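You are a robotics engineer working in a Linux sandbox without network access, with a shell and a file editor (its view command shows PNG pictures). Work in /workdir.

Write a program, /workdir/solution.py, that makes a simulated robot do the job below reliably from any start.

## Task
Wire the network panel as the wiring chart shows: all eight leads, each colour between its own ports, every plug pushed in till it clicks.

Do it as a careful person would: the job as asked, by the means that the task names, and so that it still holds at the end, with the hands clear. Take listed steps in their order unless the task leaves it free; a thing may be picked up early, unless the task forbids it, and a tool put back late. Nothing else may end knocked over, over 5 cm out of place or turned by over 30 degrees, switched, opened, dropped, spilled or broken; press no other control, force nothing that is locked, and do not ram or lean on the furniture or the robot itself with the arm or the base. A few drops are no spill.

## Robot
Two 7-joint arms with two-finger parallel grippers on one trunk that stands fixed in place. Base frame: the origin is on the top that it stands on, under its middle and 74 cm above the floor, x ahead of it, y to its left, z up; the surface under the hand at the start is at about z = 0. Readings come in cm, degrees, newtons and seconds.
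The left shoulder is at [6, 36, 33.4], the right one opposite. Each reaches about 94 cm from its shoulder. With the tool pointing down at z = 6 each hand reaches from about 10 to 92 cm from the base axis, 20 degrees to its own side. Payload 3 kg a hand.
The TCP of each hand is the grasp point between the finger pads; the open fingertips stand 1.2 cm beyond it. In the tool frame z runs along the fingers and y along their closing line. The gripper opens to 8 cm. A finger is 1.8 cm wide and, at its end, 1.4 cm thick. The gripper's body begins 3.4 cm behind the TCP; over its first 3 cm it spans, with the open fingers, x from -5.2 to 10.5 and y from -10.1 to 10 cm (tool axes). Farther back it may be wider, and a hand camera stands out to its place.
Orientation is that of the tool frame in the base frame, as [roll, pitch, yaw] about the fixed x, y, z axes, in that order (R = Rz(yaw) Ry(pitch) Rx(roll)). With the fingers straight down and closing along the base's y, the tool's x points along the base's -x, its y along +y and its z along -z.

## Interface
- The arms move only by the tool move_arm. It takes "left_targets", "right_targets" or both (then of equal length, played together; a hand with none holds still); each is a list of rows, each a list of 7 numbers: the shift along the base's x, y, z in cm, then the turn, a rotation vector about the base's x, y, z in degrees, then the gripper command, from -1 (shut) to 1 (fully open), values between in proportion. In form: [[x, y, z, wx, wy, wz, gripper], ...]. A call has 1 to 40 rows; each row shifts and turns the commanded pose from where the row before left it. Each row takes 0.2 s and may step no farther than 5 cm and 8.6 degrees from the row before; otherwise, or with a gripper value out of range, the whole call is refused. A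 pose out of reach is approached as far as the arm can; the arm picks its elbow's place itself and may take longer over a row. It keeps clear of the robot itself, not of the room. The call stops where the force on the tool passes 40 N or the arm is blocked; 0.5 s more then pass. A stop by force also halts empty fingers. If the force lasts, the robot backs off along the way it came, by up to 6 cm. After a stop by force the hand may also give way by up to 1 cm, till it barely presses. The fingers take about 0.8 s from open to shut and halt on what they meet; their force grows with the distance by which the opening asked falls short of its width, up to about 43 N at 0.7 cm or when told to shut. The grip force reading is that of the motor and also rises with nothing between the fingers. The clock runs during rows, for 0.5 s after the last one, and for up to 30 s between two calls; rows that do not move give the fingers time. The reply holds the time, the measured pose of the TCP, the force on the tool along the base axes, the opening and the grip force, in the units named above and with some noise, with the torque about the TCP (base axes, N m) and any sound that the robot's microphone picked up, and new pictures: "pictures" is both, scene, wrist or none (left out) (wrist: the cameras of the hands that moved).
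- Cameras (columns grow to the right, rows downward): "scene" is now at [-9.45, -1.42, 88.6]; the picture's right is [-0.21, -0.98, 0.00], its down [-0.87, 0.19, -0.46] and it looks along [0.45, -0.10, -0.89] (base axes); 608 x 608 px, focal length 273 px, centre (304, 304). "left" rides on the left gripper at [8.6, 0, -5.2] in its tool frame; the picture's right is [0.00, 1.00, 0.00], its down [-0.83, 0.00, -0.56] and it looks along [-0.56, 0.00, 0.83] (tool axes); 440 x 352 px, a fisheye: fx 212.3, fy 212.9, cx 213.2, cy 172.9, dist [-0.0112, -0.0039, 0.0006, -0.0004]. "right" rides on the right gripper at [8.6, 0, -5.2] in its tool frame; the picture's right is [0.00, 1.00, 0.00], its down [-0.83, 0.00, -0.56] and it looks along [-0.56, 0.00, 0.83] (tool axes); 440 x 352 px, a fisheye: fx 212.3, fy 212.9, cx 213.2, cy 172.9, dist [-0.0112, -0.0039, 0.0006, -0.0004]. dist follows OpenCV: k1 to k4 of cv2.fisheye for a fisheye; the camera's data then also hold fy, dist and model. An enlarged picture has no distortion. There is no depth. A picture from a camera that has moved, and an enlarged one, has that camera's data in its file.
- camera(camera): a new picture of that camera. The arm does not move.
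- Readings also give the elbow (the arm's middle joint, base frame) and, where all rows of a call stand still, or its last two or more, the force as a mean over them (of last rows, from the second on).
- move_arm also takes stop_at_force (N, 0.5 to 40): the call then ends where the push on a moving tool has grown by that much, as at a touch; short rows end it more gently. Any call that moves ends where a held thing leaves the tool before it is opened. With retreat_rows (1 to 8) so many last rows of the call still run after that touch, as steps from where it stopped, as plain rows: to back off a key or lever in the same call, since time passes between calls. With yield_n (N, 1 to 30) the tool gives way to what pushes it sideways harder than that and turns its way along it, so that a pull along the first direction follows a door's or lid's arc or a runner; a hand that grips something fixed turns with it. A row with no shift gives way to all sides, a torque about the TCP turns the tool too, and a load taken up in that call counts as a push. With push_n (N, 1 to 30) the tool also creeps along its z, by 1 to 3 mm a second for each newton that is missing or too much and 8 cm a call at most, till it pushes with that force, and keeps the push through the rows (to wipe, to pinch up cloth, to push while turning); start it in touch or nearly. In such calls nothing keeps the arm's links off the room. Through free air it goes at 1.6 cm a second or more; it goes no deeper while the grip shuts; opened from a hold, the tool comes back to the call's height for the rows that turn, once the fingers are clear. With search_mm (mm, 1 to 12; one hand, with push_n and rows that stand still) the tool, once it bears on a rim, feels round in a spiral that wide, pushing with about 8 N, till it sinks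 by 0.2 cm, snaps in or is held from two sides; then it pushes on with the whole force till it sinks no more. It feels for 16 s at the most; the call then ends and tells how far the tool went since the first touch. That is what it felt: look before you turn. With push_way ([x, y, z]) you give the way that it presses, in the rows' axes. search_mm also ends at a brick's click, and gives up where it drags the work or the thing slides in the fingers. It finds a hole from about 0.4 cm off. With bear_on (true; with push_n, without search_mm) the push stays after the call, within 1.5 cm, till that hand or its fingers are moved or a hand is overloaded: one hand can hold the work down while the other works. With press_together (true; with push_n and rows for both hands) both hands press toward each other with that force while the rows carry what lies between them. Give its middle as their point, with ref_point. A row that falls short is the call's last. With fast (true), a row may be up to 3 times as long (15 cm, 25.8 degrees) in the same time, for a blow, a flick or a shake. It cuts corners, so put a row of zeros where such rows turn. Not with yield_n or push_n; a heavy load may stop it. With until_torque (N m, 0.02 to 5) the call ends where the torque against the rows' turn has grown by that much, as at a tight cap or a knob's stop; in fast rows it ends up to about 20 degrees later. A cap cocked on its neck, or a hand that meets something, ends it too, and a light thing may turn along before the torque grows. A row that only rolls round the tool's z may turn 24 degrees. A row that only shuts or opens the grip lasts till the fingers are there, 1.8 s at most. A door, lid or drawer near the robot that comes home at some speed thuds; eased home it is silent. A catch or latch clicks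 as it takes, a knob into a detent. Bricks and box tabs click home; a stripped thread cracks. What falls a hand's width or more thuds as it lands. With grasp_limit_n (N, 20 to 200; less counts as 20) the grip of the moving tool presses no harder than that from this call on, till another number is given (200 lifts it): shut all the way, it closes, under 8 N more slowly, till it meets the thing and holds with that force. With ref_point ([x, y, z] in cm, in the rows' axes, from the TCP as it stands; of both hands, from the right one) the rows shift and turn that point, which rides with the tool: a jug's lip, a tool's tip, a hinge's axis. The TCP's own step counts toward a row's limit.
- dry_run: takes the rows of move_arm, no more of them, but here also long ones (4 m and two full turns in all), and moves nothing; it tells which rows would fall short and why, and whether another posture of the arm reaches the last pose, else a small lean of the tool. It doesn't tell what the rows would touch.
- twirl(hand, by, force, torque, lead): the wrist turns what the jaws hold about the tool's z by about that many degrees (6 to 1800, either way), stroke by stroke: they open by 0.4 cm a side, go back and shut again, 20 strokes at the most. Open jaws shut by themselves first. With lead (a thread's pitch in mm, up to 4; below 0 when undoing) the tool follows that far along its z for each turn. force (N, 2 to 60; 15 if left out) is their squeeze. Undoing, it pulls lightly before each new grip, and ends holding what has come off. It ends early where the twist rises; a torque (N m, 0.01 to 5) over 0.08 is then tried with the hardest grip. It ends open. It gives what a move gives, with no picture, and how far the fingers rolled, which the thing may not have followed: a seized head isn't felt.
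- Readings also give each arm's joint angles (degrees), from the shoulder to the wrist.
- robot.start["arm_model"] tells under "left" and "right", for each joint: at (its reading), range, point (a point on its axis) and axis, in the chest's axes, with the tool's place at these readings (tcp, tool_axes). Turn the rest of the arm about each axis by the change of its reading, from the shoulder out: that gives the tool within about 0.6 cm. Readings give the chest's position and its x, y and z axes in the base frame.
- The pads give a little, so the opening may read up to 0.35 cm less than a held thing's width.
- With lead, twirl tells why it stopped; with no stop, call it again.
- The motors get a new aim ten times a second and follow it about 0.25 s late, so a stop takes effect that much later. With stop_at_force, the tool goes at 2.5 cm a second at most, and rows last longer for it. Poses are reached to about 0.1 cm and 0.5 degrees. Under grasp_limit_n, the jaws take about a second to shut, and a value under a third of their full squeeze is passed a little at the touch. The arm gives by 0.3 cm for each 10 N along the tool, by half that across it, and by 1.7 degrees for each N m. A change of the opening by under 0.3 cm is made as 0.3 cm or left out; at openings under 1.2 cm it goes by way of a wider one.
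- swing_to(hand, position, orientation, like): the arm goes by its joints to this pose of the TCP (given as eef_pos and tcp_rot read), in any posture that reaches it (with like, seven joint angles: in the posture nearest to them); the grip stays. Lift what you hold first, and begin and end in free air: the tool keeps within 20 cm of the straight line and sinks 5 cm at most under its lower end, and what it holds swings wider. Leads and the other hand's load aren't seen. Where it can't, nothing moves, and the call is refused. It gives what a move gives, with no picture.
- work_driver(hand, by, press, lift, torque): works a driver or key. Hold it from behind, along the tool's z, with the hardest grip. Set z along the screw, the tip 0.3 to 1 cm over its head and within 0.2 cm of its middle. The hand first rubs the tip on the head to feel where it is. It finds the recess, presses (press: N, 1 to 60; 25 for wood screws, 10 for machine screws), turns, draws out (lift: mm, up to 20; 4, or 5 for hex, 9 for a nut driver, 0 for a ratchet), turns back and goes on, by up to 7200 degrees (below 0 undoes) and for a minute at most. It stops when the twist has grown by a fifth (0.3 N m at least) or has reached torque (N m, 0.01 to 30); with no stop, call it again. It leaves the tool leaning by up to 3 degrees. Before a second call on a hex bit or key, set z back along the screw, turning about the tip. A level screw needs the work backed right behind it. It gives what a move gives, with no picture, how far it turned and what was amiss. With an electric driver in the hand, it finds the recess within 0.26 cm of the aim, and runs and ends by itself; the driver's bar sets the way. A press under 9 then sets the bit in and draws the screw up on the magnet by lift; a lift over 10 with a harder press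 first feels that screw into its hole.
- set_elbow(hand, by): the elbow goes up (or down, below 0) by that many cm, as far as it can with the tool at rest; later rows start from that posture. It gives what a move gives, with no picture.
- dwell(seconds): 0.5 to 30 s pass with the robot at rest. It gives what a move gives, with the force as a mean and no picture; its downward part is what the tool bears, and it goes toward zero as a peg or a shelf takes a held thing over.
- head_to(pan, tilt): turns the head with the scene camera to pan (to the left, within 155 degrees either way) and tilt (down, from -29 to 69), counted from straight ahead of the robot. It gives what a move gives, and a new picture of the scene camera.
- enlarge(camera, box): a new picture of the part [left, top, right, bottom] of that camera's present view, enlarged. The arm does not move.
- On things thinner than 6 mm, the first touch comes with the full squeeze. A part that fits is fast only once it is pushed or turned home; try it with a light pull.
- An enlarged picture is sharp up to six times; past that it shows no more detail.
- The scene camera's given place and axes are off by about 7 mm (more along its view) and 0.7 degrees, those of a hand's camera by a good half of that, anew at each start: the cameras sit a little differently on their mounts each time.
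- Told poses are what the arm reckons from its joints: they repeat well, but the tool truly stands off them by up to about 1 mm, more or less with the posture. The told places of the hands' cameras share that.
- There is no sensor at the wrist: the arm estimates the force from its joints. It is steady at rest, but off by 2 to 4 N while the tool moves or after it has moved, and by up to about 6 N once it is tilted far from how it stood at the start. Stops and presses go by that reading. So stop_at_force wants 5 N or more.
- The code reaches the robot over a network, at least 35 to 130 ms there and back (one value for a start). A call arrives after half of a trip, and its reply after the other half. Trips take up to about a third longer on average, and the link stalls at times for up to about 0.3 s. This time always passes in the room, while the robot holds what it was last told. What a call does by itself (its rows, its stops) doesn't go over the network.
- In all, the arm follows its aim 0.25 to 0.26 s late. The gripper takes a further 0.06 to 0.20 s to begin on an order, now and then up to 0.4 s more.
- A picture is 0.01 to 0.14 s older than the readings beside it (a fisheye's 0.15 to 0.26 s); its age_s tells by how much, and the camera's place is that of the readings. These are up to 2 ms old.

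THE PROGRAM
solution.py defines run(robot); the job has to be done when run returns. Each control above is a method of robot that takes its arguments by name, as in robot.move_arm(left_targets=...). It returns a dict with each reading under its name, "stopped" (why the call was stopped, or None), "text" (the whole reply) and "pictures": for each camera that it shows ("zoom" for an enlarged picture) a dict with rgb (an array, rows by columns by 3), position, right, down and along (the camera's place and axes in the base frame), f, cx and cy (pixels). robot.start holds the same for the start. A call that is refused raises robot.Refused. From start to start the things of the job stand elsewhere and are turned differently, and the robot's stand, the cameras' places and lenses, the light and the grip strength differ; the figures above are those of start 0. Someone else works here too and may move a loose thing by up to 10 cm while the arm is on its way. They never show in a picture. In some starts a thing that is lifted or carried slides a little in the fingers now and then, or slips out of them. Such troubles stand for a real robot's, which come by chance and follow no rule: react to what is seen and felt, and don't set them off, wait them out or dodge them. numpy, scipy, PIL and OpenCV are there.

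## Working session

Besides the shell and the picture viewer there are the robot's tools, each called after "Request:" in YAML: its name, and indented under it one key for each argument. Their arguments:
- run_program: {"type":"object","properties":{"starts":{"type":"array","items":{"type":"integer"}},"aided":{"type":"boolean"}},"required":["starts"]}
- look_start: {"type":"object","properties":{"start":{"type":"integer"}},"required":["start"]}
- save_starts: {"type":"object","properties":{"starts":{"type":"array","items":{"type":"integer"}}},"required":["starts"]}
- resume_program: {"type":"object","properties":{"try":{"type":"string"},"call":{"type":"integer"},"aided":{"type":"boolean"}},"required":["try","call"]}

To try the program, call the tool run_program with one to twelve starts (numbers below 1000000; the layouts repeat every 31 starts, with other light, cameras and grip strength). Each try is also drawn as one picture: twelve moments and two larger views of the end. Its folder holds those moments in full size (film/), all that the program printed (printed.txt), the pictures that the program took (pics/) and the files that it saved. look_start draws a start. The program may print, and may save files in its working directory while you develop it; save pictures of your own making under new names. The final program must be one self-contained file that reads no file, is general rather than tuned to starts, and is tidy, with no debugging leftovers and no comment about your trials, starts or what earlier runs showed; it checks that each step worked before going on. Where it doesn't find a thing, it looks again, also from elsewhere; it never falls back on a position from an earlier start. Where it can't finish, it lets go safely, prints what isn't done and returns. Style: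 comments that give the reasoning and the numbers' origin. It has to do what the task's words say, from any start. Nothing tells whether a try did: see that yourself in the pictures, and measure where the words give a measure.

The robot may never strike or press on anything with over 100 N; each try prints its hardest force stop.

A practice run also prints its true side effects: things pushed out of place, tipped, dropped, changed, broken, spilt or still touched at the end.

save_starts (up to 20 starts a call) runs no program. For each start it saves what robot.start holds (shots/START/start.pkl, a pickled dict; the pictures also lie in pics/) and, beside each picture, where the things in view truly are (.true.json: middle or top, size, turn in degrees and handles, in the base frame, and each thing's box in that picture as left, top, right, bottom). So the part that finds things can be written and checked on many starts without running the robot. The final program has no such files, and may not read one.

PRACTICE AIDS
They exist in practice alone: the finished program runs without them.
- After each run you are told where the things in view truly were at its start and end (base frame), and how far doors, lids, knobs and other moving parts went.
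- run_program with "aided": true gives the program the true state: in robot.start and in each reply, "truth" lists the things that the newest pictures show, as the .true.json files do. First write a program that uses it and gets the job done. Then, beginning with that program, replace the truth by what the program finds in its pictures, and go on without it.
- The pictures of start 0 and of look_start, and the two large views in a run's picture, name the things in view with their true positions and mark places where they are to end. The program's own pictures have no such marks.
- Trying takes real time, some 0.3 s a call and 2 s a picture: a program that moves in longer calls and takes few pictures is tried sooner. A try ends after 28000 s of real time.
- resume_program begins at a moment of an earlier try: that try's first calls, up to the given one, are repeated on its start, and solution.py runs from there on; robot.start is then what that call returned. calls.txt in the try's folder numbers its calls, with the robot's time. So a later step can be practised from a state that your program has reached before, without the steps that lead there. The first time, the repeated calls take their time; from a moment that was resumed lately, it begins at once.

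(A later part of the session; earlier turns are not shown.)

Request:
run_program:
  starts: [62,63,66,68]

```text
start 62: the program ran to its end; ended at 1320 s after 917 calls; force stops 5, the hardest at 40 N; side effects: none; picture: runs/023_start62/film.png
truly, at the start (base frame, cm): yellow network lead middle [42.9, 17.8, 0.2]; yellow network plug middle [30.8, 15.6, 0.7], turned -78.0 degrees; yellow network plug middle [55.0, 20.9, 0.7], turned -78.0 degrees; white usb lead middle [36.7, 24.4, 0.3]; white usb plug middle [25.2, 27.8, 0.5], turned -102.0 degrees; white usb plug middle [48.0, 20.4, 0.5], turned -109.0 degrees; black power lead middle [32.0, 23.9, 0.4]; black power plug middle [19.6, 22.8, 0.6], turned -83.0 degrees; black power plug middle [44.3, 24.1, 0.7], turned -91.0 degrees; black power lead middle [25.9, 26.0, 0.9]; black power plug middle [15.0, 20.0, 0.6], turned 115.0 degrees; black power plug middle [36.4, 32.6, 0.6], turned 125.0 degrees; blue network lead middle [32.0, -30.8, 0.2]; blue network plug middle [19.6, -30.8, 0.7], turned -90.0 degrees; blue network plug middle [44.4, -30.8, 0.7], turned -90.0 degrees; green network lead middle [38.5, -39.1, 0.2]
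truly, at the end (base frame, cm): yellow network lead middle [30.6, 1.8, 9.1]; yellow network plug middle [26.4, -4.7, 4.6], turned 89.0 degrees; yellow network plug middle [37.8, 8.1, 4.5], turned -90.0 degrees; white usb lead middle [23.7, 3.4, 9.9]; white usb plug middle [26.6, 6.7, 4.7], turned 89.0 degrees; white usb plug middle [26.4, -1.4, 4.7], turned -92.0 degrees; black power lead middle [29.5, 29.5, 0.2]; black power plug middle [19.3, 23.7, 0.6], turned -44.0 degrees; black power plug middle [40.7, 28.4, 0.6], turned -112.0 degrees; black power lead middle [39.5, 25.8, 0.6]; black power plug middle [32.4, 31.6, 0.7], turned -143.0 degrees; black power plug middle [47.3, 31.7, 0.7], turned -38.0 degrees; blue network lead middle [30.1, -18.4, 9.2]; blue network plug middle [26.2, -11.6, 4.5], turned 89.0 degrees; blue network plug middle [37.1, -24.9, 4.5], turned -91.0 degrees; green network lead middle [43.8, 33.1, 1.2]
  -20  -10  141   -4   58 -109]
[1200s c836]  panel [-0.   -0.03] 0.0 chart [30.5  3.7]
[1200s c836] == ROUTER LAN 1 left lan 0
[1200s c836] == DOORBELL LAN right lan 0
[1209s c844]  gripped right lan lean 0 [ 44.  -30.8   1.6] moved [-0.3 -0. ] 1.41 [(0.77, 0.0)]
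[1209s c845] no reach <genexpr> {'right': [36.0, -30.0, 42.0]}
[1226s c855]  hang left [ 0.5 -0.5  6.2] ax[ 0. -4.] hd-85 [(0.83, 0.62, 0.82, 0.05)] [0.46, 0.41, 0.61, 0.62, 0.61, 0.41]
[1226s c855]  twist 0 > 0 cost 0.5 roll 16 entry 2 crowd 0.0 0.4
[1232s c859]   shut 1.44
[1235s c861]   grip left [-0.01  0.04 -1.97] 0.86
[1251s c872]  hang right [-0.   0.2 16.7] ax[-3.  9.] hd-80 [(0.82, 0.63, 0.84, 0.03)] [0.36, 0.43, 0.63, 0.61, 0.58, 0.4]
[1251s c872]  twist 0 > 0 cost 0.4 roll -12 entry -2 crowd 0.0 0.5
[1257s c876]   shut 1.44
[1259s c878]   grip right [ 0.09 -0.   -2.04] 0.86
[1259s c879] no reach escorted {'left': [26.0, -12.0, 11.0], 'right': [26.0, -27.0, 16.0]}
[1259s c880] no reach escorted {'left': [26.0, -12.0, 11.0], 'right': [32.0, -26.0, 16.0]}
[1259s c881] no reach escorted {'left': [26.0, -12.0, 11.0], 'right': [26.0, -28.0, 16.0]}
[1266s c884]   grip left [-0.15 -0.07 -1.99] 0.87
[1266s c885]   port [-0.    0.09]
[1270s c887]    press 20  off [ 0.03 -0.01] depth 1.3 [-0.2  0.1  0.1] SNAP
[1273s c889] STOP stopped in row 4 (right hand): the force on the tool passed its limit at 40 N (the readings are from after the
[1273s c889]   text: 
[1273s c889] short park left [46. 52. 32.] [-15.6 -63.3 -19.6] [-26.  26. -88.] [  25   29   32  116   14   58 -134] [  22  -25  -13  171   17   45 -136]
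[1278s c891] swing left [  20   13   37  110   19   79 -131] [ -13  -19   -8  141   -3   58 -109]
[1280s c893]   grip right [ 0.19 -0.05 -2.07] 0.86
[1280s c894]   port [-0.05  0.03]
[1284s c896]    press 20  off [-0.    0.01] depth 1.3 [ 0.2 -0.1  0.2] SNAP
[1291s c900]  panel [-0.   -0.02] 0.0 chart [30.5  3.7]
[1291s c900] == SUPPLY B left power 0
[1291s c900] == ROUTER POWER right power 0
[1301s c908]  gripped left power lean 0 [45.9 23.2  1.6] moved [-0.1 -0.1] 1.04 [(0.84, 0.0)]
[1313s c913]  laid out
[1320s c915] swing left [ 54 -53 -64 138 -47  77 -74] [ -12  -20  -10  141   -4   58 -109]
[1320s c917]  panel [-0.   -0.02] 0.0 chart [30.5  3.7]
not plugged in: MODEM POWER, SUPPLY A, SUPPLY B, SUPPLY C, SUPPLY D, DOORBELL POWER, ROUTER POWER, ROUTER LAN 2, LOCK HUB POWER, LOCK HUB LAN
[1320s c917] wall 3187 {'move_arm': 2267, 'enlarge': 455, 'dry_run': 89, 'dwell': 235, 'swing_to': 87}

start 63: the program ran to its end; ended at 935 s after 598 calls; force stops 0; side effects: none; picture: runs/023_start63/film.png
truly, at the start (base frame, cm): yellow network lead middle [39.3, 12.1, 0.2]; yellow network plug middle [26.9, 12.7, 0.7], turned -93.0 degrees; yellow network plug middle [51.6, 11.6, 0.7], turned -93.0 degrees; white usb lead middle [41.7, 18.5, 0.3]; white usb plug middle [29.4, 18.8, 0.6], turned -92.0 degrees; white usb plug middle [53.8, 18.1, 0.5], turned -92.0 degrees; black power lead middle [32.0, 18.6, 0.2]; black power plug middle [19.8, 17.9, 0.6], turned -87.0 degrees; black power plug middle [44.2, 19.1, 0.6], turned -87.0 degrees; black power lead middle [34.4, 29.1, 0.2]; black power plug middle [22.8, 25.1, 0.6], turned -71.0 degrees; black power plug middle [45.9, 33.0, 0.6], turned -71.0 degrees; blue network lead middle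 [31.6, -39.6, 0.2]; blue network plug middle [44.0, -38.9, 0.7], turned -87.0 degrees; green network lead middle [40.4, -47.1, 0.5]; green network plug middle [27.5, -44.3, 0.7], turned -93.0 degrees
truly, at the end (base frame, cm): yellow network lead middle [34.9, -3.1, 9.1]; yellow network plug middle [32.2, -10.5, 4.5], turned 99.0 degrees; yellow network plug middle [40.8, 4.3, 4.6], turned -79.0 degrees; white usb lead middle [28.7, -2.7, 10.8]; white usb plug middle [31.6, -7.2, 4.7], turned 101.0 degrees; white usb plug middle [30.1, 0.6, 4.7], turned -80.0 degrees; black power lead middle [38.7, -19.1, 9.7]; black power plug middle [35.3, -26.6, 4.7], turned -30.0 degrees; black power plug middle [44.2, -13.6, 4.7], turned 71.0 degrees; black power lead middle [36.7, -10.7, 9.9]; black power plug middle [32.9, -13.9, 4.7], turned 133.0 degrees; black power plug middle [43.5, -10.1, 4.7], turned -132.0 degrees; blue network lead middle [39.0, -22.7, 7.5]; blue network plug middle [33.5, -17.3, 4.5], turned 101.0 degrees; blue network plug middle [47.0, -28.1, 4.6], turned -80.0 degrees; green network lead middle [31.5, -26.5, 9.9]
0.02 -0.  ] -0.0 chart [ 21.8 -10.3]
[720s c442] == SUPPLY D left power 0
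[720s c442] == DOORBELL POWER right power -55
black lead: the fingers closed to 1.04 cm
[738s c461]  holds {}
[746s c470]   text: right hand out of reach, approached as far as the arm can: row 2 (row 2: joint 4 at its end (1 is at the shoulder); short by 0.6 cm and 0.0 degrees)
[746s c470] short grip_lying right [ 26.9 -56.6   4.2] [-0.  -0.1  3.1] [-0. -0.  0.] [ 15 -24 -35 141 -16  59 -99] [ 23  -2 -73 174 -16   7 -22]
black lead: a hand fell short of its aim
[755s c474] swing right [ 40 -36 -56 139 -32  66 -86] [  -8  -20  -13  141   -5   58 -108]
[755s c475]  holds {}
black lead: no part of the lead lies where it can be gripped
[757s c480]  holds {}
black lead: the fingers closed to 1.04 cm
[775s c499]  holds {}
[787s c510]  gripped right None lean 0 [ 27.6 -56.7   1.5] moved [ 0.4 -0.2] 0.28 [(1.0, 0.0), (0.98, 0.0)]
[804s c515]  laid out
[810s c517] swing right [ 61 -64 -66 136 -55  87 -68] [  -8  -20  -13  141   -5   58 -108]
[819s c525]  gripped right power lean 0 [ 50.7 -46.5   1.7] moved [-0.3  0. ] 1.04 [(0.87, 0.0)]
[837s c536]  hang left [-1.4 -0.3  6.2] ax[-7.  1.] hd9 [(0.47, 0.79, 0.79, 0.04)] [0.79]
[837s c536]  twist 0 > 0 cost 1.4 roll 16 entry 0 crowd 0.5 0.5
[845s c540]   shut 1.04
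[847s c542]   grip left [ 0.87  0.04 -2.3 ] 0.79
black lead: the plug sits badly in the fingers
[849s c546]  holds {'right': ('power', False), 'left': ('power', False)}
[869s c557]  hang right [-1.5  0.9 16.4] ax[-5. 12.] hd-2 [(0.56, 0.73, 0.82, 0.04)] [0.73]
[869s c557]  twist 0 > 0 cost 0.2 roll -8 entry -2 crowd 0.0 0.2
[876s c561]   shut 1.11
[878s c563]   grip right [ 0.27 -0.04 -1.88] 0.8
[895s c574]  hang left [-1.   0.5  6.9] ax[ -3. -19.] hd3 [(0.48, 0.82, 0.81, 0.02)] [0.82]
[895s c574]  twist 0 > 0 cost 0.4 roll 12 entry 2 crowd 0.1 0.2
[901s c578]   shut 1.09
[903s c580]   grip left [ 0.51  0.03 -2.14] 0.8
[908s c583]   grip right [-0.05 -0.03 -1.82] 0.78
[908s c584]   port [-0.03  0.06]
[912s c586]    press 20  off [ 0.23 -0.02] depth 0.69 [-0.9  0.7  0.1] 
[914s c587]    press 28  off [ 0.21 -0.01] depth 0.86 [-0.4  0.3  0.1] SNAP
[923s c591]   grip left [ 0.51  0.07 -2.09] 0.79
[923s c592]   port [-0.13  0.01]
[927s c594]    press 20  off [0.03 0.05] depth 0.91 [-0.3 -0.3 -0.2] SNAP
[934s c598]  panel [-0.03  0.01] -0.0 chart [ 21.7 -10.3]
all eight leads are plugged in
[934s c598] wall 2171 {'move_arm': 1672, 'enlarge': 282, 'dry_run': 51, 'dwell': 81, 'swing_to': 32}

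start 66: the program ran to its end; ended at 966 s after 606 calls; force stops 0; side effects: none; picture: runs/023_start66/film.png
truly, at the start (base frame, cm): yellow network lead middle [27.7, 14.2, 0.2]; yellow network plug middle [15.4, 12.6, 0.7], turned -82.0 degrees; yellow network plug middle [39.9, 15.8, 0.7], turned -82.0 degrees; white usb lead middle [41.4, 23.5, 0.3]; white usb plug middle [29.2, 23.0, 0.6], turned -89.0 degrees; white usb plug middle [53.7, 24.2, 0.5], turned -88.0 degrees; black power lead middle [35.4, 25.6, 0.3]; black power plug middle [23.1, 25.2, 0.6], turned -86.0 degrees; black power plug middle [47.5, 26.3, 0.6], turned -84.0 degrees; black power lead middle [43.9, 33.6, 0.2]; black power plug middle [32.1, 36.9, 0.6], turned -106.0 degrees; black power plug middle [55.6, 30.3, 0.6], turned -106.0 degrees; blue network lead middle [39.0, -33.0, 0.2]; blue network plug middle [26.6, -32.9, 0.7], turned -91.0 degrees; blue network plug middle [51.4, -33.2, 0.7], turned -91.0 degrees; green network lead middle [33.9, -39.6, 0.2]
truly, at the end (base frame, cm): yellow network lead middle [36.9, 1.7, 9.0]; yellow network plug middle [33.0, -5.3, 4.5], turned 92.0 degrees; yellow network plug middle [43.8, 8.1, 4.5], turned -88.0 degrees; white usb lead middle [30.6, 3.0, 10.7]; white usb plug middle [32.9, -1.9, 4.7], turned 91.0 degrees; white usb plug middle [32.6, 6.1, 4.8], turned -88.0 degrees; black power lead middle [37.1, -15.2, 9.4]; black power plug middle [33.6, -21.6, 4.7], turned 127.0 degrees; black power plug middle [44.4, -10.1, 4.7], turned -145.0 degrees; black power lead middle [37.3, -5.8, 9.3]; black power plug middle [33.1, -8.7, 4.7], turned 95.0 degrees; black power plug middle [44.2, -6.5, 4.7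], turned -146.0 degrees; blue network lead middle [37.7, -18.7, 9.0]; blue network plug middle [33.2, -12.1, 4.6], turned 92.0 degrees; blue network plug middle [44.9, -24.8, 4.5], turned -89.0 degrees; green network lead middle [31.1, -21.1, 10.5]
85, 0.02)] [0.89]
[795s c505]  twist 0 > 0 cost 0.5 roll 16 entry 2 crowd 0.0 0.3
[802s c509]   shut 1.11
[804s c511]   grip left [ 0.59 -0.03 -2.09] 0.82
[821s c522]  hang right [-0.9  0.1 16.6] ax[-8.  6.] hd3 [(0.59, 0.75, 0.82, 0.03)] [0.75]
[821s c522]  twist 0 > 0 cost 0.2 roll -8 entry -2 crowd 0.0 0.4
[828s c526]   shut 1.11
[829s c528]   grip right [ 0.35 -0.07 -2.17] 0.82
[835s c531]   grip left [ 0.47 -0.14 -2.12] 0.78
[835s c532]   port [-0.1 -0. ]
[839s c534]    press 20  off [0.09 0.03] depth 0.86 [ 0.1 -0.1  0.3] SNAP
[850s c538]   grip right [ 0.53 -0.13 -2.21] 0.75
[850s c539]   port [-0.02  0.02]
[854s c541]    press 20  off [0.1  0.03] depth 0.09 [-0.   0.2  0.2] 
[861s c542]    press 20 search off [-0.38  0.02] depth 1.05 [ 0.2 -0.4 -0.3] SNAP
[868s c546]  panel [0.03 0.02] -0.0 chart [23.5 -3.9]
[868s c546] == SUPPLY D left power 0
[868s c546] == DOORBELL POWER right power 0
[878s c554]  gripped right power lean -25 [ 55.8 -43.5   1.5] moved [-0.2 -0. ] 1.05 [(0.79, 0.0)]
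[897s c564]  hang left [ 0.1 -0.1  6.9] ax[-1. -1.] hd0 [(0.62, 0.88, 0.83, 0.02)] [0.88]
[897s c564]  twist 0 > 0 cost 0.5 roll 16 entry 2 crowd 0.0 0.3
[904s c568]   shut 1.11
[905s c569]   text: left hand out of reach, approached as far as the arm can: row 2 (row 2: the arm would meet the other arm; short by 2.6 cm and 7.0 degrees)
[905s c569] short take_hanging left [45.  33.2 25.9] [  0.2  -6.7 -15.1] [-18.  12.  37.] [  55    8  -48  153   81   41 -115] [ 14  32  49  96 -25  62 -21]
[905s c569] short take_hanging right [45.  19.2 25.9] [ 0.  -0.6  1.7] [-17.  -0.  -0.] [  55    8  -48  153   81   41 -115] [ 14  32  49  96 -25  62 -21]
black lead: a hand fell short of its aim
[907s c572]  holds {'right': ('power', False), 'left': ('power', True)}
[925s c583]  hang right [-0.8 -0.4 17.2] ax[-12.  13.] hd-6 [(0.6, 0.71, 0.8, 0.04)] [0.71]
[925s c583]  twist 0 > 0 cost 0.1 roll -8 entry 0 crowd 0.0 0.0
[931s c587]   shut 1.11
[933s c589]   grip right [ 0.33 -0.05 -1.9 ] 0.81
[939s c592]   grip right [ 0.17 -0.1  -1.84] 0.82
[939s c593]   port [-0.13  0.03]
[943s c595]    press 20  off [0.13 0.02] depth 0.92 [-0.1 -0.2 -0.2] SNAP
[954s c599]   grip left [ 0.05 -0.13 -2.08] 0.78
[954s c600]   port [-0.19 -0.  ]
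[958s c602]    press 20  off [0.22 0.01] depth 0.93 [ 0.   0.1 -0.1] SNAP
[965s c606]  panel [0.   0.01] -0.0 chart [23.5 -3.9]
all eight leads are plugged in
[965s c606] wall 2309 {'move_arm': 1818, 'enlarge': 306, 'dry_run': 15, 'dwell': 103, 'swing_to': 20}

start 68: the program ran to its end; ended at 823 s after 524 calls; force stops 0; side effects: none; picture: runs/023_start68/film.png
truly, at the start (base frame, cm): yellow network lead middle [33.0, 19.5, 0.3]; yellow network plug middle [20.6, 17.9, 0.7], turned -83.0 degrees; yellow network plug middle [45.2, 21.1, 0.7], turned -83.0 degrees; white usb lead middle [38.5, 26.6, 0.3]; white usb plug middle [26.3, 28.1, 0.6], turned -96.0 degrees; white usb plug middle [50.7, 25.2, 0.5], turned -97.0 degrees; black power lead middle [32.5, 30.7, 0.2]; black power plug middle [20.4, 29.7, 0.6], turned -83.0 degrees; black power plug middle [44.7, 31.4, 0.6], turned -86.0 degrees; black power lead middle [40.4, 35.2, 0.2]; black power plug middle [28.6, 38.3, 0.6], turned -105.0 degrees; black power plug middle [52.2, 32.1, 0.6], turned -105.0 degrees; blue network lead middle [29.2, -29.2, 0.2]; blue network plug middle [16.8, -30.3, 0.7], turned -85.0 degrees; blue network plug middle [41.5, -28.1, 0.7], turned -85.0 degrees; green network lead middle [42.1, -33.6, 0.2]
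truly, at the end (base frame, cm): yellow network lead middle [38.5, 8.2, 7.7]; yellow network plug middle [34.5, 1.4, 4.5], turned 87.0 degrees; yellow network plug middle [46.4, 13.9, 4.6], turned -93.0 degrees; white usb lead middle [32.9, 9.8, 10.7]; white usb plug middle [34.7, 4.8, 4.7], turned 85.0 degrees; white usb plug middle [35.1, 12.8, 4.7], turned -93.0 degrees; black power lead middle [37.7, -8.9, 9.4]; black power plug middle [33.5, -14.9, 4.8], turned 120.0 degrees; black power plug middle [45.3, -4.4, 4.7], turned -144.0 degrees; black power lead middle [38.4, 0.2, 9.3]; black power plug middle [34.3, -2.0, 4.8], turned 121.0 degrees; black power plug middle [45.5, -0.9, 4.7], turned -148.0 degrees; blue network lead middle [37.8, -12.4, 9.0]; blue network plug middle [34.1, -5.4, 4.5], turned 87.0 degrees; blue network plug middle [44.4, -19.1, 4.5], turned -93.0 degrees; green network lead middle [31.3, -14.0, 10.6]
c394]    press 20  off [ 0.05 -0.  ] depth 1.02 [-0.2 -0.9 -0.1] SNAP
[631s c397] swing left [ 37 -33 -55 140 -29  64 -89] [ -12  -20   -9  141   -4   58 -109]
[631s c399]  panel [0.29 0.24] -1.0 chart [23.  -3.7]
[631s c399] == MODEM POWER left power 55
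[631s c399] == SUPPLY A right power -55
[640s c407]  gripped right power lean 0 [ 54.6 -38.6   1.7] moved [0.4 0. ] 1.03 [(0.85, 0.0)]
[660s c417]  hang left [0.2 0.  6. ] ax[-1. -2.] hd-0 [(0.62, 0.87, 0.85, 0.03)] [0.87]
[660s c417]  twist 0 > 0 cost 0.5 roll 16 entry 2 crowd 0.0 0.2
[667s c421]   shut 1.1
[669s c423]   grip left [ 0.23  0.14 -1.95] 0.79
[686s c434]  hang right [-0.8  0.6 16.7] ax[-8.  7.] hd21 [(0.59, 0.7, 0.76, 0.04)] [0.7]
[686s c434]  twist 0 > 0 cost 0.2 roll -8 entry -2 crowd 0.0 0.4
[692s c438]   shut 1.1
[694s c440]   grip right [ 0.05 -0.04 -1.89] 0.81
[698s c443]   grip left [ 0.23  0.05 -1.97] 0.77
[698s c444]   port [0.07 0.  ]
[702s c446]    press 20  off [-0.12  0.02] depth 0.62 [-0.2  0.2 -0.1] 
[704s c447]    press 28  off [-0.14  0.03] depth 1.05 [-0.2  0.5  0.1] SNAP
[712s c451]   grip right [ 0.15 -0.06 -1.89] 0.84
[712s c452]   port [-0.02 -0.09]
[716s c454]    press 20  off [-0.2  -0.01] depth 0.95 [0.1 0.1 0. ] SNAP
[723s c458]  panel [0.28 0.2 ] -1.0 chart [23.  -3.7]
[723s c458] == SUPPLY D left power 0
[723s c458] == DOORBELL POWER right power 0
[732s c466]  gripped right power lean 0 [ 41.8 -36.5   1.8] moved [0.3 0. ] 1.03 [(0.84, 0.0)]
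[732s c467] no reach <genexpr> {'right': [34.0, -37.0, 42.0]}
[758s c484]  hang left [ 0.2 -0.   6. ] ax[-0. -2.] hd4 [(0.52, 0.49, 0.59, 0.16), (0.72, 0.88, 0.83, 0.04)] [0.88]
[758s c484]  twist 0 > 0 cost 0.5 roll 16 entry 2 crowd 0.0 0.3
[765s c488]   shut 1.1
[767s c490]   grip left [ 0.07  0.11 -1.9 ] 0.78
[784s c501]  hang right [-0.8  0.4 16.7] ax[-8.  6.] hd-13 [(0.59, 0.71, 0.8, 0.05)] [0.71]
[784s c501]  twist 0 > 0 cost 0.2 roll -8 entry -2 crowd 0.0 0.3
[790s c505]   shut 1.1
[792s c507]   grip right [ 0.07 -0.06 -1.98] 0.8
[798s c510]   grip right [-0.17 -0.05 -1.97] 0.8
[798s c511]   port [ 0.06 -0.06]
[802s c513]    press 20  off [ 0.08 -0.01] depth 0.95 [-0.1 -0.2 -0.2] SNAP
[812s c517]   grip left [ 0.05 -0.05 -1.91] 0.8
[812s c518]   port [ 0.11 -0.05]
[816s c520]    press 20  off [-0.01  0.04] depth 1.01 [-0.2 -0.2  0. ] SNAP
[823s c524]  panel [0.31 0.24] -1.0 chart [23.  -3.7]
all eight leads are plugged in
[823s c524] wall 1990 {'move_arm': 1585, 'enlarge': 249, 'dry_run': 14, 'dwell': 81, 'swing_to': 12}
```

```bash
cd /workdir && python tmp/lg.py 023_start62 0 2000
```

```text
chart [30.5 3.7 -3.4] -0.9 1.1 | 
41s == THERMOSTAT USB L usb 0 | == ROUTER USB R usb 0 | c36 gripped L usb lean -25 [25. 27.6 1.6] 1.58 [(0.96, 0.25)] | c46 hang R [0.1 -0.8 17.] ax[-1. 2.] hd-97 [(0.74, 0.75, 0.85, 0.02)] | twist 0 > 0 cost 0.3 roll -16 entry 0 crowd 0.0 0.0 | gR(1.15,-2.12) 0.79 | c52 !! the plug sits badly in the fingers | c66 hang L [-0.8 0.6 6.4] ax[-5. -17.] hd-96 [(0.73, 0.82, 0.85, 0.04)] | twist 0 > 0 cost 0.1 roll -0 entry 2 crowd 0.0 0.4 | gL(0.01,-2.05) 0.82 | c83 hang R [0.1 -0.2 16.7] ax[6. 27.] hd-107 [(0.75, 0.82, 0.89, 0.03)] | twist 0 > 0 cost 0.0 roll -0 entry 0 crowd 0.0 0.0 | gR(0.01,-1.88) 0.81 | gL(0.17,-2.13) 0.81 | port [-0. 0.06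] | p20 d0.9 t-0 SNAP[0.08 0.03] | gR(0.03,-1.79) 0.79 | port [-0.07 0.01] | p20 d-0.06 t-0 | p20s d0.83 t0 SNAP[0.29 0.03] | panel [-0. -0.02] 0.0 chart [30.5 3.7] | 
170s == ROUTER LAN 2 L lan 0 | == LOCK HUB LAN R lan 0 | c116 gripped R lan lean 0 [50.6 -38.3 1.6] 1.41 [(0.96, 0.0)] | c126 hang L [0.1 -0.6 6.3] ax[-1. -5.] hd-85 [(0.86, 0.63, 0.84, 0.06)] | twist 0 > 0 cost 0.6 roll -12 entry -2 crowd 0.0 0.8 | gL(0.15,-2.18) 0.85 | c143 hang R [-0.1 0.3 16.5] ax[0. 12.] hd-83 [(0.89, 0.6, 0.86, 0.02)] | twist 0 > 0 cost 0.3 roll 4 entry 2 crowd 0.0 0.7 | gR(0.03,-1.86) 0.85 | no reach escorted {'R': [26.0, -25.0, 10.0], 'L': [26.0, -10.0, 16.0]} | no reach escorted {'R': [26.0, -25.0, 10.0], 'L': [32.0, -11.0, 16.0]} | no reach escorted {'R': [26.0, -25.0, 10.0], 'L': [26.0, -9.0, 16.0]} | no reach escorted {'R': [26.0, -25.0, 10.0], 'L': [32.0, -10.0, 16.0]} | c154 joint 2, 4 at its end (1 is at the shoulder); short by 4.5 c | short carry_to_port R [25.9 -24.9 10.5] | short carry_to_port L [32.2 -10. 16.3] | c154 !! a hand fell short of its aim | no reach escorted {'R': [26.0, -25.0, 10.0], 'L': [26.0, -10.0, 16.0]} | no reach escorted {'R': [26.0, -25.0, 10.0], 'L': [32.0, -11.0, 16.0]} | no reach escorted {'R': [26.0, -25.0, 10.0], 'L': [26.0, -9.0, 16.0]} | no reach escorted {'R': [26.0, -25.0, 10.0], 'L': [32.0, -10.0, 16.0]} | c163 joint 2, 4 at its end (1 is at the shoulder); short by 4.3 c | short carry_to_port R [25.9 -24.9 10.5] | short carry_to_port L [32.2 -10. 16.3] | c163 !! a hand fell short of its aim | no reach escorted {'R': [26.0, -25.0, 10.0], 'L': [26.0, -10.0, 16.0]} | no reach escorted {'R': [26.0, -25.0, 10.0], 'L': [32.0, -11.0, 16.0]} | no reach escorted {'R': [26.0, -25.0, 10.0], 'L': [26.0, -9.0, 16.0]} | no reach escorted {'R': [26.0, -25.0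, 10.0], 'L': [32.0, -10.0, 16.0]} | c172 joint 2, 4 at its end (1 is at the shoulder); short by 4.1 c | short carry_to_port R [25.9 -24.9 10.5] | short carry_to_port L [32.2 -10. 16.3] | c172 !! a hand fell short of its aim | laid out | c187 !! it does not lie where it seemed to | c203 joint 4 at its end (1 is at the shoulder); short by 0.8 cm a | short grip_lying R [34.9 -35.6 4.2] | c203 !! a hand fell short of its aim | c207 !! it does not lie where it seemed to | short grip_lying R [35.5 -35.9 1.4] | c226 !! the fingers closed to 0.0 cm | c232 !! it does not lie where it seemed to | short grip_lying R [32.9 -32.5 1.4] | c251 !! the fingers closed to 0.0 cm | c265 gripped R lan lean 0 [43.8 -35.1 1.6] 1.22 [(0.92, 0.0)] | c275 hang L [-5.7 0.7 8.7] ax[-25. -18.] hd22 [(0.87, 0.79, 0.85, 0.04)] | twist -90 > -10 cost 17.6 roll -0 entry 0 crowd 0.0 0.0 | c284 hang L [-2.8 -2.5 7.5] ax[-10. -28.] hd-122 [(0.87, 0.66, 0.84, 0.04)] | twist -10 > 10 cost 1.7 roll 0 entry 0 crowd 0.0 0.0 | c293 hang L [-2. -3. 7.2] ax[-6. -30.] hd-112 [(0.84, 0.67, 0.86, 0.08)] | gL(-0.01,-1.56) 0.83 | c300 !! the plug sits badly in the fingers | laid out | panel [-0. -0.02] 0.0 chart [30.5 3.7] | 
447s == ROUTER LAN 2 L lan 0 | == LOCK HUB LAN R lan 0 | c323 joint 4 at its end (1 is at the shoulder); short by 1.1 cm a | short grip_lying R [34.2 -38.7 4.2] | c323 !! a hand fell short of its aim | c336 gripped R lan lean 0 [47.7 -38.9 1.6] 1.41 [(0.97, 0.0)] | c346 hang L [-4.5 -2.1 9.3] ax[-25. -19.] hd-157 [(0.86, 0.73, 0.83, 0.05)] | twist 0 > 70 cost 16.8 roll -0 entry 0 crowd 0.0 0.0 | c355 hang L [-1.3 -2.6 8.5] ax[-10. -29.] hd-123 [(0.87, 0.66, 0.86, 0.06)] | twist 70 > 90 cost 1.6 roll 0 entry 0 crowd 0.0 0.0 | c364 hang L [-0.4 -2.5 8.4] ax[-4. -30.] hd-111 [(0.87, 0.67, 0.88, 0.04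)] | gL(0.11,-1.6) 0.83 | c370 !! the plug sits badly in the fingers | c384 hang R [0.7 1.1 17.6] ax[-2. 26.] hd12 [(0.88, 0.68, 0.87, 0.04)] | twist 0 > 60 cost 5.0 roll 4 entry 0 crowd 0.0 0.0 | c393 hang R [-0.7 0.5 17.7] ax[-9. 23.] hd-151 [(0.86, 0.72, 0.82, 0.03)] | twist 60 > 60 cost 0.6 roll 0 entry 0 crowd 0.0 0.0 | c398 joint 5, 6 at its end (1 is at the shoulder); short by 0.9 c | short take_hanging R [43.6 20. 27.2] | short take_hanging L [43.6 34. 27.2] | c398 !! a hand fell short of its aim | c402 joint 5, 6 at its end (1 is at the shoulder); short by 0.9 c | short hand_over L [42.4 30.9 12.3] | short hand_over R [42.4 21.7 29.1] | c402 !! a hand fell short of its aim | c406 joint 5, 6 at its end (1 is at the shoulder); short by 1.2 c | short hand_over L [45.4 28.8 12.1] | short hand_over R [45.4 19.6 28.9] | c406 !! a hand fell short of its aim | c410 joint 5, 6 at its end (1 is at the shoulder); short by 0.7 c | short hand_over L [45.4 31.6 10.3] | short hand_over R [45.4 22.4 27.1] | c410 !! a hand fell short of its aim | c414 joint 5, 6 at its end (1 is at the shoulder); short by 0.8 c | short hand_over L [45.4 31.4 12.] | short hand_over R [45.4 22.2 28.8] | c414 !! a hand fell short of its aim | c418 joint 5, 6 at its end (1 is at the shoulder); short by 1.0 c | short hand_over L [43.7 29.5 12.] | short hand_over R [43.7 20.3 28.8] | c418 !! a hand fell short of its aim | c422 joint 5, 6 at its end (1 is at the shoulder); short by 1.0 c | short hand_over L [45.2 29.6 11.3] | short hand_over R [45.2 20.4 28.1] | c422 !! a hand fell short of its aim | c426 joint 5, 6 at its end (1 is at the shoulder); short by 0.5 c | short hand_over L [43.5 31.6 10.1] | short hand_over R [43.5 22.4 26.9] | c426 !! a hand fell short of its aim | c430 joint 5, 6 at its end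 (1 is at the shoulder); short by 0.7 c | short hand_over L [44.6 30.6 10.] | short hand_over R [44.6 21.4 26.8] | c430 !! a hand fell short of its aim | panel [-0. -0.02] 0.0 chart [30.5 3.7] | 
600s == ROUTER LAN 2 L lan 0 | == LOCK HUB LAN R lan 0 | c449 gripped L lan lean 0 [49.3 33.6 1.6] 1.22 [(0.96, 0.0)] | c459 hang R [-4.7 -0.2 19.9] ax[-11. 26.] hd-140 [(0.8, 0.62, 0.87, 0.06)] | twist 90 > 90 cost 0.1 roll 4 entry 0 crowd 0.0 0.0 | gR(0.17,-1.94) 0.83 | c476 hang L [-3.7 -1.3 7.9] ax[-18. -18.] hd-142 [(0.89, 0.74, 0.85, 0.03)] | twist 0 > 90 cost 9.6 roll 0 entry -2 crowd 0.0 0.1 | c485 hang L [-1.3 -1.6 7.] ax[-8. -25.] hd-110 [(0.87, 0.69, 0.85, 0.08)] | twist 90 > 90 cost 0.3 roll 0 entry 0 crowd 0.0 0.0 | gL(-0.25,-2.06) 0.85 | no reach escorted {'R': [26.0, -25.0, 11.0], 'L': [26.0, -10.0, 16.0]} | no reach escorted {'R': [26.0, -25.0, 11.0], 'L': [32.0, -11.0, 16.0]} | no reach escorted {'R': [26.0, -25.0, 11.0], 'L': [26.0, -9.0, 16.0]} | no reach escorted {'R': [26.0, -25.0, 11.0], 'L': [32.0, -10.0, 16.0]} | c497 joint 2, 4 at its end (1 is at the shoulder); short by 4.2 c | short carry_to_port R [26.1 -24.9 10.6] | short carry_to_port L [32.2 -10. 16.3] | c497 !! a hand fell short of its aim | no reach escorted {'R': [26.0, -25.0, 11.0], 'L': [26.0, -10.0, 16.0]} | no reach escorted {'R': [26.0, -25.0, 11.0], 'L': [32.0, -11.0, 16.0]} | no reach escorted {'R': [26.0, -25.0, 11.0], 'L': [26.0, -9.0, 16.0]} | no reach escorted {'R': [26.0, -25.0, 11.0], 'L': [32.0, -10.0, 16.0]} | c506 joint 2, 4 at its end (1 is at the shoulder); short by 4.1 c | short carry_to_port R [26.1 -24.9 10.6] | short carry_to_port L [32.2 -10. 16.3] | c506 !! a hand fell short of its aim | no reach escorted {'R': [26.0, -25.0, 11.0], 'L': [26.0, -10.0, 16.0]} | no reach escorted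 {'R': [26.0, -25.0, 11.0], 'L': [32.0, -11.0, 16.0]} | no reach escorted {'R': [26.0, -25.0, 11.0], 'L': [26.0, -9.0, 16.0]} | no reach escorted {'R': [26.0, -25.0, 11.0], 'L': [32.0, -10.0, 16.0]} | c515 joint 2, 4 at its end (1 is at the shoulder); short by 3.8 c | short carry_to_port R [26.1 -24.9 10.6] | short carry_to_port L [32.2 -10. 16.3] | c515 !! a hand fell short of its aim | laid out | c540 gripped R lan lean 0 [54.7 -46.1 1.6] 1.22 [(0.94, 0.0)] | c551 hang L [-5. 1.4 10.9] ax[-20. 15.] hd-55 [(0.82, 0.65, 0.82, 0.03)] | twist -90 > 90 cost 3.8 roll -8 entry 2 crowd 1.0 1.1 | c560 hang L [0.4 -2. 9.3] ax[-19. -17.] hd-152 [(0.83, 0.7, 0.86, 0.05)] | twist 90 > -10 cost 14.2 roll -0 entry -2 crowd 0.0 0.2 | c569 hang L [-3.1 -2. 9.8] ax[-25. 2.] hd-22 [(0.84, 0.68, 0.86, 0.04)] | c571 the arm would meet the other arm; short by 1.2 cm and 0.0 de | short take_hanging L [41.6 23.6 12.5] | c571 !! a hand fell short of its aim | short park L [46. 52. 32.] | short park L [37.3 28. 30.] | short dangle R [37.6 22.6 31.] | c578 !! stopped in row 7 (L hand): the force on the tool passed its limit a | c591 hang L [-4.8 0.9 10.5] ax[-19. 16.] hd-57 [(0.84, 0.71, 0.81, 0.04)] | twist -90 > 100 cost 3.9 roll -4 entry 2 crowd 1.0 1.1 | c600 hang L [1.1 -1.6 9.2] ax[-18. -19.] hd-148 [(0.85, 0.7, 0.85, 0.04)] | twist 100 > -10 cost 12.2 roll -0 entry -2 crowd 0.0 0.2 | c609 hang L [-2.8 -2. 9.6] ax[-25. 3.] hd-21 [(0.84, 0.62, 0.85, 0.04)] | c611 the arm would meet the other arm; short by 0.8 cm and 0.0 de | short take_hanging L [42.8 22.7 12.2] | c611 !! a hand fell short of its aim | c614 the arm would meet the other arm; short by 3.4 cm and 0.0 de | short park L [46. 52. 32.] | c615 the arm would meet the other arm; short by 4.2 cm and 0.0 de | short park L [43. 23.6 30.]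 | laid out | c623 heard: thud, thud | c631 gripped R lan lean 0 [37.2 -45.2 1.6] 1.23 [(0.97, 0.03)] | c641 hang L [-0.8 -1.7 11.1] ax[-23. 25.] hd-148 [(0.87, 0.77, 0.81, 0.06)] | twist -90 > -10 cost 18.4 roll -4 entry 2 crowd 0.0 1.0 | c650 hang L [1.1 -2.1 11.7] ax[-36. 0.] hd-103 [(0.86, 0.67, 0.79, 0.03)] | twist -10 > -10 cost 3.0 roll -4 entry 0 crowd 0.9 0.9 | gL(0.07,-1.72) 0.84 | c667 hang R [-1.4 1.8 18.3] ax[15. -12.] hd-46 [(0.91, 0.61, 0.79, 0.07)] | twist 0 > -70 cost 9.5 roll 4 entry 2 crowd 1.0 1.0 | c676 hang R [0.7 1. 18.5] ax[11. -15.] hd-56 [(0.91, 0.65, 0.81, 0.04)] | twist -70 > -100 cost 5.3 roll -4 entry 2 crowd 0.8 1.0 | c685 hang R [1.6 0.3 18.6] ax[10. -17.] hd-66 [(0.87, 0.77, 0.8, 0.06)] | c687 the arm would meet the other arm; short by 0.7 cm and 0.0 de | short take_hanging R [44.8 27. 22.8] | c687 !! a hand fell short of its aim | c699 hang R [-1.1 1.2 18.3] ax[17. -13.] hd-45 [(0.9, 0.62, 0.83, 0.07)] | twist 0 > -80 cost 9.7 roll 0 entry 2 crowd 0.9 0.9 | c708 hang R [1. 0.8 18.4] ax[10. -16.] hd-61 [(0.89, 0.7, 0.83, 0.04)] | twist -80 > -100 cost 3.8 roll -0 entry 2 crowd 0.8 0.9 | c717 hang R [1. 0.8 18.4] ax[10. -16.] hd-61 [(0.89, 0.68, 0.83, 0.03)] | c719 the arm would meet the other arm; short by 0.8 cm and 0.0 de | short take_hanging R [45.3 28.5 20.9] | c719 !! a hand fell short of its aim | c731 hang R [-0.9 1.4 18.4] ax[16. -12.] hd-47 [(0.9, 0.71, 0.84, 0.06)] | twist 0 > -70 cost 9.2 roll -4 entry 2 crowd 0.8 0.9 | c740 hang R [0.7 1. 18.6] ax[11. -16.] hd-58 [(0.89, 0.68, 0.83, 0.03)] | twist -70 > -100 cost 4.8 roll 4 entry 2 crowd 0.9 0.9 | c749 hang R [1.5 0.3 18.7] ax[9. -16.] hd-66 [(0.87, 0.76, 0.83, 0.06)] | c751 the arm would meet the other arm; short by 0.9 cm and 0.0 de | short take_hanging R [45.1 27.1 20.8] |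 c751 !! a hand fell short of its aim | laid out | c760 !! the fingers closed to 1.82 cm | panel [-0. -0.02] 0.0 chart [30.5 3.7] | 
1107s == MODEM LAN L lan 0 | == ROUTER WAN R lan 0 | c784 gripped L lan lean -25 [54.4 21. 1.7] 1.41 [(0.97, 0.0)] | c795 hang R [0.4 0.1 16.1] ax[-1. 3.] hd-87 [(0.83, 0.54, 0.88, 0.04)] | twist 0 > 0 cost 0.5 roll 12 entry 2 crowd 0.0 0.8 | gR(0.41,-2.29) 0.86 | c812 hang L [0.6 -0.3 6.5] ax[1. -20.] hd-111 [(0.88, 0.64, 0.84, 0.07)] | twist 0 > 0 cost 0.2 roll -0 entry -2 crowd 0.0 0.2 | gL(0.05,-1.66) 0.87 | gR(0.45,-2.21) 0.85 | port [-0.07 0.02] | p20 d1.17 t-0 SNAP[0.02 -0.01] | gL(-0.07,-1.67) 0.88 | port [0.08 -0.] | p20 d1.26 t-0 SNAP[0.03 0.02] | panel [-0. -0.03] 0.0 chart [30.5 3.7] | 
1200s == ROUTER LAN 1 L lan 0 | == DOORBELL LAN R lan 0 | c844 gripped R lan lean 0 [44. -30.8 1.6] 1.41 [(0.77, 0.0)] | no reach <genexpr> {'R': [36.0, -30.0, 42.0]} | c855 hang L [0.5 -0.5 6.2] ax[0. -4.] hd-85 [(0.83, 0.62, 0.82, 0.05)] | twist 0 > 0 cost 0.5 roll 16 entry 2 crowd 0.0 0.4 | gL(-0.01,-1.97) 0.86 | c872 hang R [-0. 0.2 16.7] ax[-3. 9.] hd-80 [(0.82, 0.63, 0.84, 0.03)] | twist 0 > 0 cost 0.4 roll -12 entry -2 crowd 0.0 0.5 | gR(0.09,-2.04) 0.86 | no reach escorted {'L': [26.0, -12.0, 11.0], 'R': [26.0, -27.0, 16.0]} | no reach escorted {'L': [26.0, -12.0, 11.0], 'R': [32.0, -26.0, 16.0]} | no reach escorted {'L': [26.0, -12.0, 11.0], 'R': [26.0, -28.0, 16.0]} | gL(-0.15,-1.99) 0.87 | port [-0. 0.09] | p20 d1.3 t0 SNAP[0.03 -0.01] | short park L [46. 52. 32.] | gR(0.19,-2.07) 0.86 | port [-0.05 0.03] | p20 d1.3 t-0 SNAP[-0. 0.01] | panel [-0. -0.02] 0.0 chart [30.5 3.7] | 
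1291s == SUPPLY B L power 0 | == ROUTER POWER R power 0 | c908 gripped L power lean 0 [45.9 23.2 1.6] 1.04 [(0.84, 0.0)] | laid out | panel [-0. -0.02] 0.0 chart [30.5 3.7] | c917 !! not plugged in: MODEM POWER, SUPPLY A, SUPPLY B, SUPPLY C, SUPPLY D, D | wall 3187 {'move_arm': 2267, 'enlarge': 455, 'dry_run': 89, 'dwell': 235, 'swing_to': 87}
```

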